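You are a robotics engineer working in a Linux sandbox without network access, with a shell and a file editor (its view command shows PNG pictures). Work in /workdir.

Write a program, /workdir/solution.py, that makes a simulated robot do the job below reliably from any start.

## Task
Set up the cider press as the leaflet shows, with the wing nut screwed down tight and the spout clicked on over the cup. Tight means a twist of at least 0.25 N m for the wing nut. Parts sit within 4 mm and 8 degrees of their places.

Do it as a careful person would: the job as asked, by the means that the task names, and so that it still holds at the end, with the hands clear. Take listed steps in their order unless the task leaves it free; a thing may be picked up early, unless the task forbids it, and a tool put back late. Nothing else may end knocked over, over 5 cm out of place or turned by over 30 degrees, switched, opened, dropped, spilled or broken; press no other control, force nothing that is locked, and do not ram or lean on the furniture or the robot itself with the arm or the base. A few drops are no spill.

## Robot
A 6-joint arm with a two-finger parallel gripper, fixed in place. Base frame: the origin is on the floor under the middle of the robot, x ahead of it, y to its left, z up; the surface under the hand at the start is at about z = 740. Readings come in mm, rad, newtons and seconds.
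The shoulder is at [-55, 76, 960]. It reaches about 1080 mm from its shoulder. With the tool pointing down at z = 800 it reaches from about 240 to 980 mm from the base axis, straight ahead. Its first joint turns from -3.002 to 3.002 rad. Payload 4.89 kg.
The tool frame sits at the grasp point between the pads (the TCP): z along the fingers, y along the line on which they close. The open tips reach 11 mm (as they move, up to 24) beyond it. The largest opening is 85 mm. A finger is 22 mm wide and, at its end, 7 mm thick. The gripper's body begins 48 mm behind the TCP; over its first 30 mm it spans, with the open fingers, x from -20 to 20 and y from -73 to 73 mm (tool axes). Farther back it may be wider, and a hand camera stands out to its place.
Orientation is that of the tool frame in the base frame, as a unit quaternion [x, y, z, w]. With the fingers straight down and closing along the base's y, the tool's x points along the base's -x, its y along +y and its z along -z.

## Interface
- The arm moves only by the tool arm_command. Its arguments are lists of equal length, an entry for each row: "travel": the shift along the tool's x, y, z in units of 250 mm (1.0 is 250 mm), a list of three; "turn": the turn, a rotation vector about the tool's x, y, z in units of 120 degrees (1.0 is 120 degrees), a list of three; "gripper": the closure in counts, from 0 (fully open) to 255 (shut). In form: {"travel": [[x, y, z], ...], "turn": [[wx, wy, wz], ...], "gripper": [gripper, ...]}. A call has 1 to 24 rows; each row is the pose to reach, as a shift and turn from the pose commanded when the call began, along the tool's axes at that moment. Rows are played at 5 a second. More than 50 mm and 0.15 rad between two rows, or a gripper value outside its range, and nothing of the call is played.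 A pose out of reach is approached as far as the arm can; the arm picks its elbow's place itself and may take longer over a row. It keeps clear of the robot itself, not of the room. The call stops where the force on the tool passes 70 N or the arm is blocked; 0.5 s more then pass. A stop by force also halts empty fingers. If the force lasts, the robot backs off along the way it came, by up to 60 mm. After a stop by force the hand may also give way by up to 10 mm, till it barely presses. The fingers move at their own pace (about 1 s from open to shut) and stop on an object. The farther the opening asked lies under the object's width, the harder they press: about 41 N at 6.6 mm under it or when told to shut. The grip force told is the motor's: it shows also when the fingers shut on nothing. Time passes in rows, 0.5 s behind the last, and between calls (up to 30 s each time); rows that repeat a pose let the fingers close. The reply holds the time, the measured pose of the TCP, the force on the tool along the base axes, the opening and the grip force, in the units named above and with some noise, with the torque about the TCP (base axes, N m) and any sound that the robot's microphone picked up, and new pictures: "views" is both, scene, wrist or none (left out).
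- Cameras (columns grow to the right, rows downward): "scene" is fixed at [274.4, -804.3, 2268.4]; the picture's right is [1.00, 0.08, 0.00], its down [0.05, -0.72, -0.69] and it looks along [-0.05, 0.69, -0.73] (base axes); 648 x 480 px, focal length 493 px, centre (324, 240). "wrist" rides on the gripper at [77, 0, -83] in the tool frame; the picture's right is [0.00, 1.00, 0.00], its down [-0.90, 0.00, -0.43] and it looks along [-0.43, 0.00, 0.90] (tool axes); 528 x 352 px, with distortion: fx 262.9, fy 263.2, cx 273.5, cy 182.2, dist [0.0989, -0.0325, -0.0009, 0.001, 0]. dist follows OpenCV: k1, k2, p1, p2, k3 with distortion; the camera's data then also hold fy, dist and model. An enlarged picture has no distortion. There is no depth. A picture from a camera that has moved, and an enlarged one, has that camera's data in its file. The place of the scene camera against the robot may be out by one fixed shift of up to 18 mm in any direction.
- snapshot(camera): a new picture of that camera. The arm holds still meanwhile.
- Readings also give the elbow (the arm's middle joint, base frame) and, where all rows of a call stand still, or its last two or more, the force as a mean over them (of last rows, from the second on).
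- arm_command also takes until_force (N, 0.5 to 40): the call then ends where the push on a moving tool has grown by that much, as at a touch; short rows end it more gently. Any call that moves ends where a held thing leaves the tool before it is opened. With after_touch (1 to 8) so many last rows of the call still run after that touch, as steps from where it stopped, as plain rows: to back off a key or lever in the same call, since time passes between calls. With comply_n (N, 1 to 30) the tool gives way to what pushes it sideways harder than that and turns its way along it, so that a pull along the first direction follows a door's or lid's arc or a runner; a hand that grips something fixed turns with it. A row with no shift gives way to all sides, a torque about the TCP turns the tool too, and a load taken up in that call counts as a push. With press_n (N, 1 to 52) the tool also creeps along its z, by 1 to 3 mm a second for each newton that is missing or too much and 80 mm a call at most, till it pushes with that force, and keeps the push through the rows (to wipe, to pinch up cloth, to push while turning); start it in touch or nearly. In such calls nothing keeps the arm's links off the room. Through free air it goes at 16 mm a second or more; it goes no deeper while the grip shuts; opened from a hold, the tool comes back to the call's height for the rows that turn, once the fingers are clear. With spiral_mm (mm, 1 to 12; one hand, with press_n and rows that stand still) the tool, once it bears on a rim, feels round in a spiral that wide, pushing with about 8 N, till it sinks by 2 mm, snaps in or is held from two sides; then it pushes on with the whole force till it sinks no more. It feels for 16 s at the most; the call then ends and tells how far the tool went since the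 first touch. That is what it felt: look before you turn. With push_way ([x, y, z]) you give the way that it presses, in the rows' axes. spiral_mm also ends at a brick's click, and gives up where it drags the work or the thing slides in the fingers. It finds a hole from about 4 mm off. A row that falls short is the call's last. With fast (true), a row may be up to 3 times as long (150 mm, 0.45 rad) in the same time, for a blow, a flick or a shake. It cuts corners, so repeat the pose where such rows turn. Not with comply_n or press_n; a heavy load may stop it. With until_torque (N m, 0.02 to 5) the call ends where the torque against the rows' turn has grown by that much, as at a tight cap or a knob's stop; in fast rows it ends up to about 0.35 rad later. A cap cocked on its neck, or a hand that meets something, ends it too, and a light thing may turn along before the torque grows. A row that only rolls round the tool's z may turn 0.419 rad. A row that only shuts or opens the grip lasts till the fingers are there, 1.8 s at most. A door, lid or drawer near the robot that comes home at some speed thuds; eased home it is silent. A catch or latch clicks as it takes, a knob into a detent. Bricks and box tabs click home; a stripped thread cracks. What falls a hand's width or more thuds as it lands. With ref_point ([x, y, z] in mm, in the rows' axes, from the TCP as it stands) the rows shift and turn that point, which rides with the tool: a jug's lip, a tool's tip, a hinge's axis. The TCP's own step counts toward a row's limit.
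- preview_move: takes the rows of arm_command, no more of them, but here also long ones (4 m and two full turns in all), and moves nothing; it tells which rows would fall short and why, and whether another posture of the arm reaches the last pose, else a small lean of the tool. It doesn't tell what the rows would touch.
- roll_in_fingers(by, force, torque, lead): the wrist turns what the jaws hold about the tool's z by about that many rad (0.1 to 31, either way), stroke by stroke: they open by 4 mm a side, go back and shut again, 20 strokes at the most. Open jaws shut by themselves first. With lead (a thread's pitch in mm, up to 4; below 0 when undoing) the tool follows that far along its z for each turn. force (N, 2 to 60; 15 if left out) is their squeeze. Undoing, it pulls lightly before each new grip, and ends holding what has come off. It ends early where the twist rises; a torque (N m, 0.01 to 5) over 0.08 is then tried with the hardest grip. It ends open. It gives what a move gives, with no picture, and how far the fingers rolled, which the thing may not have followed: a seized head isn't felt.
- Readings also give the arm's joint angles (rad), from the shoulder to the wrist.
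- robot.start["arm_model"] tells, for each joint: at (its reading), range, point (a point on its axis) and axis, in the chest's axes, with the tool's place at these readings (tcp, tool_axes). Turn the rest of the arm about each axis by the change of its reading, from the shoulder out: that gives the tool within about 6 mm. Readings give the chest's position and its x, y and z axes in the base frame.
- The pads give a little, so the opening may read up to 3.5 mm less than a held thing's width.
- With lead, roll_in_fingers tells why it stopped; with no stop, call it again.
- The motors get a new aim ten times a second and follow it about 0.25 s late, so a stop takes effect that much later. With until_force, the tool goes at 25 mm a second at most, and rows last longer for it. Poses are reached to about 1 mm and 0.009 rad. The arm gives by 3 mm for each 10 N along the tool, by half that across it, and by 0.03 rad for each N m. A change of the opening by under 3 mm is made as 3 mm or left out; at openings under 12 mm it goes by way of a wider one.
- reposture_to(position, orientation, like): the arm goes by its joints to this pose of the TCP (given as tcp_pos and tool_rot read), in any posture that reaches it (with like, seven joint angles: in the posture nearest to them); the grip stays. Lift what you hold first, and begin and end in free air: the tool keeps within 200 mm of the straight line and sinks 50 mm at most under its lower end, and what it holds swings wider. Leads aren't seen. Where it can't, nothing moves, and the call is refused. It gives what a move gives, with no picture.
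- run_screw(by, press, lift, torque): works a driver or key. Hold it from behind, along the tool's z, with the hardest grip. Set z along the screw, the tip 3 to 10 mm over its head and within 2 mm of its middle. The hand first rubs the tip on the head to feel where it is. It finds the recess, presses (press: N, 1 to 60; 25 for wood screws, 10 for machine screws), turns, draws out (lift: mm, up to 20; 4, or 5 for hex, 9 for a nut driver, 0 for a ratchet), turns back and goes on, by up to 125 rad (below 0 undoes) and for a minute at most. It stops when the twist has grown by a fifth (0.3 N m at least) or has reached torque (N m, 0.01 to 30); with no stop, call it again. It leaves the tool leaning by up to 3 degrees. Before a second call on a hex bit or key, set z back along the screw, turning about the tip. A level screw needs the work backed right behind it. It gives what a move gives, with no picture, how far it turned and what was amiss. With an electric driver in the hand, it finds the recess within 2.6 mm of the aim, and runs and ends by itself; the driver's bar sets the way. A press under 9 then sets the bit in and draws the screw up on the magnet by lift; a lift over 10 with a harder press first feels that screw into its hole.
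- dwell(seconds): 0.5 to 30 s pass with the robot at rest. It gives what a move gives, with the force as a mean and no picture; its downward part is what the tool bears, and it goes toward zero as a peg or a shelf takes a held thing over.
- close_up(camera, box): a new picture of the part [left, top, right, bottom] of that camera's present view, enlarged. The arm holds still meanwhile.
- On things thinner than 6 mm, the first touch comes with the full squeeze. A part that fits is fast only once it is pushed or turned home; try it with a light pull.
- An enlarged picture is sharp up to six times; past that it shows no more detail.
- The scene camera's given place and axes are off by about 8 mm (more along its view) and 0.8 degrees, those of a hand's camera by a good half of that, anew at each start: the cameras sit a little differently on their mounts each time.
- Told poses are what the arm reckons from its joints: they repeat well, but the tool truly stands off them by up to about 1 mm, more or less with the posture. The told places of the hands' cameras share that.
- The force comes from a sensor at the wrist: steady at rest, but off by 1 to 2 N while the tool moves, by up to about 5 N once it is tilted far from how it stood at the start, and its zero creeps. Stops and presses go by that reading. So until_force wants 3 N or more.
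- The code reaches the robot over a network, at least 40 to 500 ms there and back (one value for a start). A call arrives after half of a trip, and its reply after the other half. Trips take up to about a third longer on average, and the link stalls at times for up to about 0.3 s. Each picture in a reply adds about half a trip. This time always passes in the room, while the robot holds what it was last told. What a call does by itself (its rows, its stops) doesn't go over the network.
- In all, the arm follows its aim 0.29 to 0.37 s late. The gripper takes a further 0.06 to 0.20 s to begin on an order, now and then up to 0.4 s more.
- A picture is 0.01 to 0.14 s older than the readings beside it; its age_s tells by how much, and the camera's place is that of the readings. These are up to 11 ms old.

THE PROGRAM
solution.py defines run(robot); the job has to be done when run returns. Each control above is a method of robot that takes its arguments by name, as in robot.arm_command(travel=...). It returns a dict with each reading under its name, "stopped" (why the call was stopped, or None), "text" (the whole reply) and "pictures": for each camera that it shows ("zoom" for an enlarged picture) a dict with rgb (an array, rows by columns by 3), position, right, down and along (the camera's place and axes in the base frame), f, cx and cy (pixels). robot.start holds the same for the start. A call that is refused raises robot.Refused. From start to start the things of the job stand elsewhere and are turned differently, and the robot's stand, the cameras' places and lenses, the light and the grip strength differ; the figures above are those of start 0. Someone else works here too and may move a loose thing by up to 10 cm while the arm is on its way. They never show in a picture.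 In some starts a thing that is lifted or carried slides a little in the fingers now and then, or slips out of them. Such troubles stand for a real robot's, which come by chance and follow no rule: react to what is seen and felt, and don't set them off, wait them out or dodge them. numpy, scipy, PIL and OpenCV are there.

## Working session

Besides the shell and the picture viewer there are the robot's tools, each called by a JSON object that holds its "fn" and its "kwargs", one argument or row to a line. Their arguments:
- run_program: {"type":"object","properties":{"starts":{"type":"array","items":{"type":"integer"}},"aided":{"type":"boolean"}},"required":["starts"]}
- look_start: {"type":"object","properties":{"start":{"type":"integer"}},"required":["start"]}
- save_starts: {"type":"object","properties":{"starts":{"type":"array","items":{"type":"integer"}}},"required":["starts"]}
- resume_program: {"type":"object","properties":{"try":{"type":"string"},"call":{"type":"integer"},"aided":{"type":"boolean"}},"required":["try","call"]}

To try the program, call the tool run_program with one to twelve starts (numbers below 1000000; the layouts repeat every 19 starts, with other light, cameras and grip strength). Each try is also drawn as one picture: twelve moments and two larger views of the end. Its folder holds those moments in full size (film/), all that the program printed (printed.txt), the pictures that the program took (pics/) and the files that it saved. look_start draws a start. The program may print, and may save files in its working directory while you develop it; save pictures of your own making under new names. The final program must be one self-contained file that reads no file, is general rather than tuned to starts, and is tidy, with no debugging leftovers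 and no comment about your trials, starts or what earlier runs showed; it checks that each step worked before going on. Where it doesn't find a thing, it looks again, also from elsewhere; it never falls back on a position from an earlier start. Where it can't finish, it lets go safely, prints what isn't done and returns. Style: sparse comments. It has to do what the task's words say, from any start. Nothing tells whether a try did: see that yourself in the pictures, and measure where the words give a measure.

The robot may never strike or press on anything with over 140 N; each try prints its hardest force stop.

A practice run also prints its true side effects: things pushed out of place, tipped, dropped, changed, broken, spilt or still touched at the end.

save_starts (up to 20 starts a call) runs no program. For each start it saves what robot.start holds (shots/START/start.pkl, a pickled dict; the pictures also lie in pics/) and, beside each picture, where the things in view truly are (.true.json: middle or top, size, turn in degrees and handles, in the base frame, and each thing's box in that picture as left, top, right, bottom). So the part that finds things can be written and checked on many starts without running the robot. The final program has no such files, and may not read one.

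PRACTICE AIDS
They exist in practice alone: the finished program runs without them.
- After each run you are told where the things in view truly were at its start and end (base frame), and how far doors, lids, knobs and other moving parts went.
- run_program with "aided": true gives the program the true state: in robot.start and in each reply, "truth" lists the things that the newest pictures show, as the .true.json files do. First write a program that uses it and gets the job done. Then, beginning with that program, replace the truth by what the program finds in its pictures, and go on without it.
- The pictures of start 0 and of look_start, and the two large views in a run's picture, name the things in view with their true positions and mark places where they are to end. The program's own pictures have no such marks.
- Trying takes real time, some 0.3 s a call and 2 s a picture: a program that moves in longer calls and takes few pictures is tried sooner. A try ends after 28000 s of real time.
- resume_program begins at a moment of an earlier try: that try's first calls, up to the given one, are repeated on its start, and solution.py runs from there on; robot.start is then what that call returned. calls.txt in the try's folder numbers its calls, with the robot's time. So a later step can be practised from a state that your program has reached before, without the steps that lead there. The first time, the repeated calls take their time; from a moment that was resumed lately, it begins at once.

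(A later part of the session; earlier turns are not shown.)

{"fn": "run_program", "kwargs": {
  "starts": [104,105,106,107,108,109,110,111,112,113,114,115]
}}

```text
start 104: the program ran to its end; ended at 980 s after 493 calls; force stops 0; side effects: none; picture: runs/044_start104/film.png
truly, at the start (base frame, mm): cider press stand middle [578.0, 352.0, 852.0], turned -45.0 degrees; drain plate middle [385.0, 449.0, 756.0], turned -45.0 degrees; apple pulp basket middle [377.0, 617.0, 783.0], turned -45.0 degrees; half board middle [782.0, 264.0, 760.0], turned -45.0 degrees; half board middle [879.0, 167.0, 760.0], turned -45.0 degrees; press block middle [655.0, 198.0, 757.0], turned 45.0 degrees; press block middle [689.0, 164.0, 757.0], turned 45.0 degrees; press block middle [723.0, 130.0, 757.0], turned 45.0 degrees; press block middle [757.0, 96.0, 757.0], turned 45.0 degrees; pressure plate middle [836.0, 80.0, 756.0], turned -45.0 degrees; cider cup middle [493.0, 529.0, 766.0], turned -45.0 degrees; wing nut middle [803.0, -48.0, 757.0], turned 125.0 degrees; juice spout middle [311.0, 511.0, 758.0], turned -76.0 degrees; painted tray middle [766.0, 151.0, 747.0], turned -45.0 degrees
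truly, at the end (base frame, mm): cider press stand middle [578.0, 352.0, 852.0], turned -45.0 degrees; drain plate middle [603.0, 376.0, 818.0], turned -45.0 degrees; apple pulp basket middle [604.0, 376.0, 849.0], turned -45.0 degrees; half board middle [625.0, 397.0, 885.0], turned -45.0 degrees; half board middle [581.0, 354.0, 885.0], turned 135.0 degrees; press block middle [587.0, 358.0, 916.0], turned 135.0 degrees; press block middle [620.0, 393.0, 916.0], turned -45.0 degrees; press block middle [620.0, 358.0, 902.0], turned 45.0 degrees; press block middle [586.0, 393.0, 902.0], turned 45.0 degrees; pressure plate middle [603.0, 376.0, 937.0], turned 45.0 degrees; cider cup middle [516.0, 290.0, 774.0], turned -90.0 degrees; wing nut middle [602.0, 376.0, 961.0], turned 178.0 degrees; juice spout middle [533.0, 307.0, 816.0], turned -45.0 degrees; painted tray middle [766.0, 151.0, 747.0], turned -45.0 degrees; painted tray middle [377.0, 540.0, 747.0], turned -45.0 degrees
The cider press is set up.

start 105: the program ran to its end; ended at 1615 s after 712 calls; force stops 0; side effects: none; picture: runs/044_start105/film.png
truly, at the start (base frame, mm): cider press stand middle [614.0, 388.0, 852.0], turned -45.0 degrees; drain plate middle [421.0, 484.0, 756.0], turned -45.0 degrees; apple pulp basket middle [412.0, 653.0, 783.0], turned -45.0 degrees; half board middle [818.0, 299.0, 760.0], turned -45.0 degrees; half board middle [914.0, 203.0, 760.0], turned -45.0 degrees; press block middle [690.0, 233.0, 757.0], turned 45.0 degrees; press block middle [699.0, 178.0, 757.0], turned 48.0 degrees; press block middle [720.0, 41.0, 751.0], turned -35.0 degrees; press block middle [792.0, 132.0, 757.0], turned 45.0 degrees; pressure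 plate middle [872.0, 115.0, 756.0], turned -45.0 degrees; cider cup middle [529.0, 564.0, 766.0], turned -45.0 degrees; wing nut middle [809.0, -26.0, 754.0], turned -55.0 degrees; juice spout middle [324.0, 553.0, 758.0], turned -50.0 degrees
truly, at the end (base frame, mm): cider press stand middle [614.0, 388.0, 852.0], turned -45.0 degrees; drain plate middle [639.0, 412.0, 818.0], turned -75.0 degrees; apple pulp basket middle [639.0, 412.0, 849.0], turned -45.0 degrees; half board middle [660.0, 433.0, 885.0], turned -45.0 degrees; half board middle [617.0, 391.0, 885.0], turned 135.0 degrees; press block middle [656.0, 429.0, 916.0], turned 134.0 degrees; press block middle [622.0, 429.0, 902.0], turned 44.0 degrees; press block middle [621.0, 396.0, 916.0], turned 133.0 degrees; press block middle [656.0, 395.0, 902.0], turned 45.0 degrees; pressure plate middle [638.0, 412.0, 937.0], turned -136.0 degrees; cider cup middle [552.0, 325.0, 774.0], turned 32.0 degrees; wing nut middle [638.0, 412.0, 961.0], turned -21.0 degrees; juice spout middle [568.0, 342.0, 816.0], turned -45.0 degrees; painted tray middle [801.0, 186.0, 747.0], turned -45.0 degrees; painted tray middle [412.0, 575.0, 747.0], turned -45.0 degrees; cider press leaflet middle [875.0, 593.0, 873.0], turned -44.0 degrees
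truly, parts that move: radio tuning knob turns from 0 (shut) to 270 (open) degrees: 0 at the start, 0 to 0 on the way, 0 at the end
[163 p35] SLIP block [258. -75.  60.]
[180 p41] EXAMINED block [268. -83.  14.] 88 0.67
[181 p41] PLAN ASIDE block 2.3 1268 (np.float64(82.3), 0)
[184 p42] PLAN ASIDE block 2.32 1439 (np.float64(82.3), 0)
[206 p46] EXAMINED block [-342.   18.   17.] 2 0.76
[302 p63] SLIP block [305.   3.  67.]
[320 p69] EXAMINED block [306. -18.  14.] 89 0.66
[321 p69] PLAN ASIDE block 2.72 1293 (np.float64(82.3), 3)
[324 p70] PLAN ASIDE block 2.86 1306 (np.float64(82.3), 7)
[348 p74] EXAMINED block [ 218. -110.   17.] 1 0.74
[417 p86] SLIP wing nut [133. -60. 221.]
[433 p92] EXAMINED wing nut [230. -23.  18.] 137 0.62
[434 p92] PLAN ASIDE wing nut 6.7 781 (np.float64(73.60000000000001), 43)
[437 p93] PLAN ASIDE wing nut 6.76 824 (np.float64(73.60000000000001), 44)
[445 p94] MISSED 50.4 0.7 [-1.1  2.8  1.2] [0.07 0.08 0.09]
[455 p97] EXAMINED wing nut [243. -20.  19.] 136 0.7
[456 p97] PLAN ASIDE wing nut 6.31 847 (np.float64(73.60000000000001), 32)
[461 p98] PLAN ASIDE wing nut 4.5 769 (np.float64(73.60000000000001), 31)
[484 p102] EXAMINED wing nut [283.  -6.  20.] 1 0.69
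[642 p125] EXAMINED cup [-253.   40.   26.] 0 0.71
The cider press is set up.

start 106: the program ran to its end; ended at 1021 s after 488 calls; force stops 0; side effects: none; picture: runs/044_start106/film.png
truly, at the start (base frame, mm): cider press stand middle [649.0, 282.0, 852.0], turned -45.0 degrees; drain plate middle [456.0, 378.0, 756.0], turned -45.0 degrees; apple pulp basket middle [447.0, 547.0, 783.0], turned -45.0 degrees; half board middle [853.0, 193.0, 760.0], turned -45.0 degrees; half board middle [949.0, 97.0, 760.0], turned -45.0 degrees; press block middle [725.0, 127.0, 757.0], turned 45.0 degrees; press block middle [636.0, 71.0, 751.0], turned 119.0 degrees; press block middle [806.0, 71.0, 757.0], turned -146.0 degrees; press block middle [827.0, 26.0, 757.0], turned 45.0 degrees; pressure plate middle [907.0, 9.0, 756.0], turned -45.0 degrees; cider cup middle [564.0, 458.0, 766.0], turned -45.0 degrees; wing nut middle [837.0, -66.0, 760.0], turned -155.0 degrees; juice spout middle [314.0, 496.0, 758.0], turned -46.0 degrees
truly, at the end (base frame, mm): cider press stand middle [649.0, 282.0, 852.0], turned -45.0 degrees; drain plate middle [673.0, 306.0, 818.0], turned -45.0 degrees; apple pulp basket middle [673.0, 306.0, 849.0], turned -45.0 degrees; half board middle [695.0, 327.0, 885.0], turned -45.0 degrees; half board middle [652.0, 284.0, 885.0], turned 135.0 degrees; press block middle [657.0, 288.0, 916.0], turned -45.0 degrees; press block middle [691.0, 289.0, 902.0], turned -135.0 degrees; press block middle [690.0, 323.0, 916.0], turned 135.0 degrees; press block middle [657.0, 323.0, 902.0], turned 45.0 degrees; pressure plate middle [673.0, 306.0, 937.0], turned 45.0 degrees; cider cup middle [586.0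, 219.0, 774.0], turned -76.0 degrees; wing nut middle [673.0, 306.0, 961.0], turned 168.0 degrees; juice spout middle [604.0, 236.0, 816.0], turned -45.0 degrees; painted tray middle [836.0, 80.0, 747.0], turned -45.0 degrees; painted tray middle [448.0, 469.0, 747.0], turned -45.0 degrees
The cider press is set up.

start 107: the program ran to its end; ended at 974 s after 484 calls; force stops 0; side effects: none; picture: runs/044_start107/film.png
truly, at the start (base frame, mm): cider press stand middle [614.0, 388.0, 852.0], turned -45.0 degrees; drain plate middle [420.0, 553.0, 756.0], turned -50.0 degrees; apple pulp basket middle [427.0, 722.0, 783.0], turned -50.0 degrees; half board middle [818.0, 292.0, 760.0], turned -45.0 degrees; half board middle [914.0, 196.0, 760.0], turned -45.0 degrees; press block middle [690.0, 226.0, 757.0], turned 45.0 degrees; press block middle [724.0, 192.0, 757.0], turned 45.0 degrees; press block middle [832.0, 192.0, 757.0], turned 135.0 degrees; press block middle [777.0, -30.0, 751.0], turned 164.0 degrees; pressure plate middle [872.0, 108.0, 756.0], turned -45.0 degrees; cider cup middle [526.0, 650.0, 766.0], turned 142.0 degrees; wing nut middle [807.0, 49.0, 760.0], turned -45.0 degrees; juice spout middle [314.0, 685.0, 758.0], turned 67.0 degrees; painted tray middle [420.0, 644.0, 747.0], turned -50.0 degrees
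truly, at the end (base frame, mm): cider press stand middle [614.0, 388.0, 852.0], turned -45.0 degrees; drain plate middle [638.0, 413.0, 818.0], turned -51.0 degrees; apple pulp basket middle [638.0, 413.0, 849.0], turned -45.0 degrees; half board middle [659.0, 434.0, 885.0], turned -45.0 degrees; half board middle [616.0, 391.0, 885.0], turned 135.0 degrees; press block middle [655.0, 429.0, 916.0], turned -45.0 degrees; press block middle [621.0, 430.0, 902.0], turned 44.0 degrees; press block middle [655.0, 396.0, 902.0], turned -136.0 degrees; press block middle [620.0, 396.0, 916.0], turned -46.0 degrees; pressure plate middle [638.0, 413.0, 937.0], turned -136.0 degrees; cider cup middle [551.0, 325.0, 774.0], turned 111.0 degrees; wing nut middle [638.0, 412.0, 961.0], turned -21.0 degrees; juice spout middle [568.0, 342.0, 816.0], turned -45.0 degrees; painted tray middle [801.0, 179.0, 747.0], turned -45.0 degrees
truly, parts that move: radio tuning knob turns from 0 (shut) to 270 (open) degrees: 0 at the start, 0 to 0 on the way, 0 at the end
The cider press is set up.

start 108: the program ran to its end; ended at 1139 s after 494 calls; force stops 0; side effects: none; picture: runs/044_start108/film.png
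truly, at the start (base frame, mm): cider press stand middle [649.0, 423.0, 852.0], turned -45.0 degrees; drain plate middle [456.0, 520.0, 756.0], turned -45.0 degrees; apple pulp basket middle [448.0, 688.0, 783.0], turned -45.0 degrees; half board middle [853.0, 334.0, 760.0], turned -45.0 degrees; half board middle [949.0, 238.0, 760.0], turned -45.0 degrees; press block middle [725.0, 269.0, 757.0], turned 45.0 degrees; press block middle [738.0, 218.0, 757.0], turned 30.0 degrees; press block middle [793.0, 201.0, 757.0], turned 45.0 degrees; press block middle [827.0, 167.0, 757.0], turned 45.0 degrees; pressure plate middle [907.0, 151.0, 756.0], turned -45.0 degrees; cider cup middle [564.0, 600.0, 766.0], turned -45.0 degrees; wing nut middle [731.0, 99.0, 754.0], turned -73.0 degrees; juice spout middle [371.0, 628.0, 758.0], turned 135.0 degrees
truly, at the end (base frame, mm): cider press stand middle [649.0, 423.0, 852.0], turned -45.0 degrees; drain plate middle [673.0, 447.0, 818.0], turned -45.0 degrees; apple pulp basket middle [674.0, 448.0, 849.0], turned -45.0 degrees; half board middle [695.0, 469.0, 885.0], turned -45.0 degrees; half board middle [652.0, 426.0, 885.0], turned 135.0 degrees; press block middle [691.0, 464.0, 916.0], turned -46.0 degrees; press block middle [656.0, 431.0, 916.0], turned 134.0 degrees; press block middle [657.0, 465.0, 902.0], turned 44.0 degrees; press block middle [691.0, 430.0, 902.0], turned 45.0 degrees; pressure plate middle [674.0, 448.0, 937.0], turned -136.0 degrees; cider cup middle [587.0, 360.0, 774.0], turned -45.0 degrees; wing nut middle [673.0, 447.0, 961.0], turned -45.0 degrees; juice spout middle [603.0, 377.0, 816.0], turned -45.0 degrees; painted tray middle [837.0, 221.0, 747.0], turned -45.0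 degrees; painted tray middle [448.0, 610.0, 747.0], turned -45.0 degrees; cider press leaflet middle [867.0, 650.0, 873.0], turned -46.0 degrees
The cider press is set up.

start 109: the program ran to its end; ended at 1021 s after 502 calls; force stops 0; side effects: none; picture: runs/044_start109/film.png
truly, at the start (base frame, mm): cider press stand middle [649.0, 282.0, 852.0], turned -45.0 degrees; drain plate middle [429.0, 369.0, 756.0], turned -49.0 degrees; apple pulp basket middle [431.0, 537.0, 783.0], turned -49.0 degrees; half board middle [849.0, 187.0, 760.0], turned -44.0 degrees; half board middle [995.0, -3.0, 754.0], turned -135.0 degrees; press block middle [722.0, 120.0, 757.0], turned 46.0 degrees; press block middle [756.0, 87.0, 757.0], turned 46.0 degrees; press block middle [790.0, 53.0, 757.0], turned 46.0 degrees; press block middle [825.0, 20.0, 757.0], turned 46.0 degrees; pressure plate middle [905.0, 4.0, 756.0], turned -44.0 degrees; cider cup middle [534.0, 470.0, 766.0], turned 136.0 degrees; wing nut middle [978.0, 80.0, 760.0], turned -112.0 degrees; juice spout middle [374.0, 458.0, 758.0], turned -91.0 degrees; painted tray middle [833.0, 74.0, 747.0], turned -44.0 degrees; painted tray middle [426.0, 460.0, 747.0], turned -49.0 degrees
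truly, at the end (base frame, mm): cider press stand middle [649.0, 282.0, 852.0], turned -45.0 degrees; drain plate middle [673.0, 306.0, 818.0], turned -32.0 degrees; apple pulp basket middle [674.0, 306.0, 849.0], turned -45.0 degrees; half board middle [695.0, 328.0, 885.0], turned -45.0 degrees; half board middle [652.0, 285.0, 885.0], turned 135.0 degrees; press block middle [657.0, 324.0, 902.0], turned 43.0 degrees; press block middle [656.0, 290.0, 916.0], turned -46.0 degrees; press block middle [691.0, 323.0, 916.0], turned -46.0 degrees; press block middle [690.0, 289.0, 902.0], turned 44.0 degrees; pressure plate middle [674.0, 306.0, 937.0], turned -121.0 degrees; cider cup middle [586.0, 219.0, 774.0], turned 136.0 degrees; wing nut middle [673.0, 306.0, 961.0], turned -42.0 degrees; juice spout middle [603.0, 236.0, 816.0], turned -45.0 degrees; painted tray middle [833.0, 74.0, 747.0], turned -44.0 degrees; painted tray middle [426.0, 460.0, 747.0], turned -49.0 degrees; cider press leaflet middle [866.0, 516.0, 873.0], turned -47.0 degrees
The cider press is set up.

start 110: the program ran to its end; ended at 1197 s after 535 calls; force stops 0; side effects: none; picture: runs/044_start110/film.png
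truly, at the start (base frame, mm): cider press stand middle [614.0, 388.0, 852.0], turned -45.0 degrees; drain plate middle [421.0, 484.0, 756.0], turned -45.0 degrees; apple pulp basket middle [412.0, 653.0, 783.0], turned -45.0 degrees; half board middle [818.0, 299.0, 760.0], turned -45.0 degrees; half board middle [914.0, 203.0, 760.0], turned -45.0 degrees; press block middle [690.0, 233.0, 757.0], turned 45.0 degrees; press block middle [724.0, 200.0, 757.0], turned 45.0 degrees; press block middle [730.0, 144.0, 757.0], turned -132.0 degrees; press block middle [792.0, 132.0, 757.0], turned 45.0 degrees; pressure plate middle [889.0, 127.0, 756.0], turned -53.0 degrees; cider cup middle [529.0, 564.0, 766.0], turned -45.0 degrees; wing nut middle [817.0, -35.0, 754.0], turned -178.0 degrees; juice spout middle [262.0, 590.0, 758.0], turned -12.0 degrees; painted tray middle [412.0, 575.0, 747.0], turned -45.0 degrees
truly, at the end (base frame, mm): cider press stand middle [614.0, 388.0, 852.0], turned -45.0 degrees; drain plate middle [638.0, 412.0, 818.0], turned -44.0 degrees; apple pulp basket middle [638.0, 412.0, 849.0], turned -45.0 degrees; half board middle [659.0, 433.0, 885.0], turned -45.0 degrees; half board middle [616.0, 390.0, 885.0], turned 135.0 degrees; press block middle [619.0, 396.0, 916.0], turned 134.0 degrees; press block middle [621.0, 430.0, 902.0], turned 44.0 degrees; press block middle [655.0, 429.0, 916.0], turned 135.0 degrees; press block middle [654.0, 395.0, 902.0], turned 44.0 degrees; pressure plate middle [637.0, 413.0, 937.0], turned -144.0 degrees; cider cup middle [550.0, 325.0, 774.0], turned -76.0 degrees; wing nut middle [638.0, 412.0, 961.0], turned 167.0 degrees; juice spout middle [568.0, 342.0, 816.0], turned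 -45.0 degrees; painted tray middle [412.0, 575.0, 747.0], turned -45.0 degrees; painted tray middle [801.0, 186.0, 747.0], turned -45.0 degrees
[238 p52] SLIP block [107. -16. 255.]
[255 p58] EXAMINED block [160. 116.  17.] 9 0.76
The cider press is set up.

start 111: the program ran to its end; ended at 1013 s after 501 calls; force stops 0; side effects: none; picture: runs/044_start111/film.png
truly, at the start (base frame, mm): cider press stand middle [578.0, 282.0, 852.0], turned -45.0 degrees; drain plate middle [385.0, 378.0, 756.0], turned -45.0 degrees; apple pulp basket middle [377.0, 547.0, 783.0], turned -45.0 degrees; half board middle [782.0, 193.0, 760.0], turned -45.0 degrees; half board middle [911.0, -26.0, 754.0], turned -145.0 degrees; press block middle [655.0, 127.0, 757.0], turned 45.0 degrees; press block middle [654.0, 76.0, 757.0], turned 39.0 degrees; press block middle [711.0, 28.0, 757.0], turned -131.0 degrees; press block middle [757.0, 26.0, 757.0], turned 45.0 degrees; pressure plate middle [837.0, 9.0, 756.0], turned -45.0 degrees; cider cup middle [493.0, 458.0, 766.0], turned -45.0 degrees; wing nut middle [771.0, -49.0, 760.0], turned -45.0 degrees; juice spout middle [291.0, 471.0, 758.0], turned -172.0 degrees; painted tray middle [766.0, 80.0, 747.0], turned -45.0 degrees
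truly, at the end (base frame, mm): cider press stand middle [578.0, 282.0, 852.0], turned -45.0 degrees; drain plate middle [603.0, 306.0, 818.0], turned -29.0 degrees; apple pulp basket middle [604.0, 306.0, 849.0], turned -45.0 degrees; half board middle [625.0, 327.0, 885.0], turned -45.0 degrees; half board middle [582.0, 285.0, 885.0], turned 135.0 degrees; press block middle [586.0, 324.0, 902.0], turned 44.0 degrees; press block middle [585.0, 290.0, 916.0], turned -46.0 degrees; press block middle [620.0, 323.0, 916.0], turned -46.0 degrees; press block middle [620.0, 289.0, 902.0], turned -136.0 degrees; pressure plate middle [603.0, 306.0, 937.0], turned -120.0 degrees; cider cup middle [516.0, 218.0, 774.0], turned -75.0 degrees; wing nut middle [602.0, 306.0, 961.0], turned -17.0 degrees; juice spout middle [533.0, 236.0, 816.0], turned -45.0 degrees; painted tray middle [766.0, 80.0, 747.0], turned -45.0 degrees; painted tray middle [377.0, 469.0, 747.0], turned -45.0 degrees
The cider press is set up.

start 112: the program ran to its end; ended at 1102 s after 541 calls; force stops 0; side effects: none; picture: runs/044_start112/film.png
truly, at the start (base frame, mm): cider press stand middle [649.0, 211.0, 852.0], turned -45.0 degrees; drain plate middle [456.0, 308.0, 756.0], turned -45.0 degrees; apple pulp basket middle [447.0, 476.0, 783.0], turned -45.0 degrees; half board middle [853.0, 122.0, 760.0], turned -45.0 degrees; half board middle [949.0, 26.0, 760.0], turned -45.0 degrees; press block middle [725.0, 57.0, 757.0], turned 45.0 degrees; press block middle [759.0, 23.0, 757.0], turned 45.0 degrees; press block middle [740.0, -116.0, 751.0], turned -31.0 degrees; press block middle [827.0, -45.0, 757.0], turned 45.0 degrees; pressure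 plate middle [907.0, -61.0, 756.0], turned -45.0 degrees; cider cup middle [564.0, 388.0, 766.0], turned -45.0 degrees; wing nut middle [854.0, -124.0, 760.0], turned 163.0 degrees; juice spout middle [353.0, 420.0, 758.0], turned -128.0 degrees; painted tray middle [837.0, 9.0, 747.0], turned -45.0 degrees
truly, at the end (base frame, mm): cider press stand middle [649.0, 211.0, 852.0], turned -45.0 degrees; drain plate middle [673.0, 235.0, 818.0], turned -123.0 degrees; apple pulp basket middle [673.0, 236.0, 849.0], turned -45.0 degrees; half board middle [694.0, 256.0, 885.0], turned -45.0 degrees; half board middle [651.0, 213.0, 885.0], turned 135.0 degrees; press block middle [689.0, 218.0, 902.0], turned 45.0 degrees; press block middle [656.0, 252.0, 902.0], turned -135.0 degrees; press block middle [655.0, 219.0, 916.0], turned 134.0 degrees; press block middle [690.0, 252.0, 916.0], turned 134.0 degrees; pressure plate middle [673.0, 235.0, 937.0], turned -121.0 degrees; cider cup middle [586.0, 148.0, 774.0], turned -58.0 degrees; wing nut middle [673.0, 235.0, 961.0], turned 148.0 degrees; juice spout middle [604.0, 165.0, 816.0], turned -45.0 degrees; painted tray middle [448.0, 398.0, 747.0], turned -45.0 degrees; painted tray middle [837.0, 9.0, 747.0], turned -45.0 degrees
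truly, parts that move: radio tuning knob turns from 0 (shut) to 270 (open) degrees: 0 at the start, 0 to 0 on the way, 0 at the end
[37 p13] MISSED 9.2 0.1 [-1.2 -0.4  1.2] [ 0.13 -0.43  0.47]
[45 p16] EXAMINED drain plate [-258. -102.   16.] 0 0.74
[478 p88] SLIP spout [-311.  -30.   47.]
[496 p94] EXAMINED spout [-343.  -10.   17.] 1 0.62
The cider press is set up.

start 113: the program ran to its end; ended at 987 s after 492 calls; force stops 0; side effects: none; picture: runs/044_start113/film.png
truly, at the start (base frame, mm): cider press stand middle [649.0, 211.0, 852.0], turned -45.0 degrees; drain plate middle [456.0, 308.0, 756.0], turned -45.0 degrees; apple pulp basket middle [448.0, 476.0, 783.0], turned -45.0 degrees; half board middle [853.0, 122.0, 760.0], turned -45.0 degrees; half board middle [949.0, 26.0, 760.0], turned -45.0 degrees; press block middle [725.0, 57.0, 757.0], turned 45.0 degrees; press block middle [759.0, 23.0, 757.0], turned 45.0 degrees; press block middle [793.0, -11.0, 757.0], turned 45.0 degrees; press block middle [827.0, -45.0, 757.0], turned 45.0 degrees; pressure plate middle [890.0, -75.0, 756.0], turned 51.0 degrees; cider cup middle [564.0, 387.0, 766.0], turned -45.0 degrees; wing nut middle [841.0, -120.0, 760.0], turned -45.0 degrees; juice spout middle [361.0, 426.0, 758.0], turned -162.0 degrees; painted tray middle [448.0, 398.0, 747.0], turned -45.0 degrees
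truly, at the end (base frame, mm): cider press stand middle [649.0, 211.0, 852.0], turned -45.0 degrees; drain plate middle [674.0, 235.0, 818.0], turned -75.0 degrees; apple pulp basket middle [674.0, 235.0, 849.0], turned -45.0 degrees; half board middle [695.0, 257.0, 885.0], turned -45.0 degrees; half board middle [652.0, 213.0, 885.0], turned 135.0 degrees; press block middle [691.0, 252.0, 916.0], turned -46.0 degrees; press block middle [656.0, 252.0, 902.0], turned 44.0 degrees; press block middle [690.0, 218.0, 902.0], turned 45.0 degrees; press block middle [656.0, 219.0, 916.0], turned 134.0 degrees; pressure plate middle [673.0, 235.0, 937.0], turned -27.0 degrees; cider cup middle [586.0, 147.0, 774.0], turned -44.0 degrees; wing nut middle [673.0, 235.0, 961.0], turned -40.0 degrees; juice spout middle [604.0, 165.0, 816.0], turned -45.0 degrees; painted tray middle [837.0, 9.0, 747.0], turned -45.0 degrees; painted tray middle [448.0, 398.0, 747.0], turned -45.0 degrees
The cider press is set up.

start 114: the program ran to its end; ended at 1232 s after 516 calls; force stops 0; side effects: none; picture: runs/044_start114/film.png
truly, at the start (base frame, mm): cider press stand middle [614.0, 317.0, 852.0], turned -45.0 degrees; drain plate middle [421.0, 414.0, 756.0], turned -45.0 degrees; apple pulp basket middle [412.0, 582.0, 783.0], turned -45.0 degrees; half board middle [818.0, 228.0, 760.0], turned -45.0 degrees; half board middle [914.0, 132.0, 760.0], turned -45.0 degrees; press block middle [690.0, 163.0, 757.0], turned 45.0 degrees; press block middle [724.0, 129.0, 757.0], turned 45.0 degrees; press block middle [746.0, 50.0, 757.0], turned -24.0 degrees; press block middle [815.0, 142.0, 757.0], turned 147.0 degrees; pressure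 plate middle [872.0, 45.0, 756.0], turned -45.0 degrees; cider cup middle [552.0, 511.0, 766.0], turned 120.0 degrees; wing nut middle [822.0, -89.0, 754.0], turned -3.0 degrees; juice spout middle [269.0, 487.0, 758.0], turned 22.0 degrees; painted tray middle [801.0, 115.0, 747.0], turned -45.0 degrees
truly, at the end (base frame, mm): cider press stand middle [614.0, 317.0, 852.0], turned -45.0 degrees; drain plate middle [639.0, 341.0, 818.0], turned -45.0 degrees; apple pulp basket middle [639.0, 341.0, 849.0], turned -45.0 degrees; half board middle [660.0, 363.0, 885.0], turned -45.0 degrees; half board middle [618.0, 320.0, 885.0], turned 135.0 degrees; press block middle [622.0, 359.0, 902.0], turned 44.0 degrees; press block middle [655.0, 358.0, 916.0], turned 134.0 degrees; press block middle [621.0, 325.0, 916.0], turned 134.0 degrees; press block middle [656.0, 325.0, 902.0], turned -135.0 degrees; pressure plate middle [639.0, 341.0, 937.0], turned -121.0 degrees; cider cup middle [552.0, 254.0, 774.0], turned 120.0 degrees; wing nut middle [638.0, 341.0, 961.0], turned -38.0 degrees; juice spout middle [568.0, 271.0, 816.0], turned -45.0 degrees; painted tray middle [412.0, 504.0, 747.0], turned -45.0 degrees; painted tray middle [801.0, 115.0, 747.0], turned -45.0 degrees
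[209 p48] EXAMINED block [267. -60.  18.] 0 0.69
The cider press is set up.

start 115: the program ran to its end; ended at 1072 s after 495 calls; force stops 0; side effects: none; picture: runs/044_start115/film.png
truly, at the start (base frame, mm): cider press stand middle [649.0, 282.0, 852.0], turned -45.0 degrees; drain plate middle [423.0, 379.0, 756.0], turned -52.0 degrees; apple pulp basket middle [435.0, 547.0, 783.0], turned -52.0 degrees; half board middle [853.0, 193.0, 760.0], turned -45.0 degrees; half board middle [949.0, 97.0, 760.0], turned -45.0 degrees; press block middle [725.0, 127.0, 757.0], turned 45.0 degrees; press block middle [729.0, 84.0, 757.0], turned -132.0 degrees; press block middle [813.0, 81.0, 757.0], turned -152.0 degrees; press block middle [827.0, 26.0, 757.0], turned 45.0 degrees; pressure plate middle [907.0, 9.0, 756.0], turned -45.0 degrees; cider cup middle [544.0, 473.0, 766.0], turned 115.0 degrees; wing nut middle [708.0, -16.0, 754.0], turned -33.0 degrees; juice spout middle [352.0, 471.0, 758.0], turned -135.0 degrees
truly, at the end (base frame, mm): cider press stand middle [649.0, 282.0, 852.0], turned -45.0 degrees; drain plate middle [673.0, 306.0, 818.0], turned -83.0 degrees; apple pulp basket middle [673.0, 307.0, 849.0], turned -45.0 degrees; half board middle [652.0, 284.0, 885.0], turned 135.0 degrees; half board middle [695.0, 328.0, 885.0], turned -45.0 degrees; press block middle [656.0, 289.0, 916.0], turned 135.0 degrees; press block middle [690.0, 323.0, 916.0], turned -44.0 degrees; press block middle [690.0, 289.0, 902.0], turned -135.0 degrees; press block middle [656.0, 323.0, 902.0], turned 45.0 degrees; pressure plate middle [673.0, 306.0, 937.0], turned -120.0 degrees; cider cup middle [586.0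, 219.0, 774.0], turned 85.0 degrees; wing nut middle [673.0, 306.0, 961.0], turned -15.0 degrees; juice spout middle [603.0, 236.0, 816.0], turned -45.0 degrees; painted tray middle [836.0, 80.0, 747.0], turned -45.0 degrees; painted tray middle [425.0, 470.0, 747.0], turned -52.0 degrees; cider press leaflet middle [891.0, 499.0, 873.0], turned -44.0 degrees
The cider press is set up.
```

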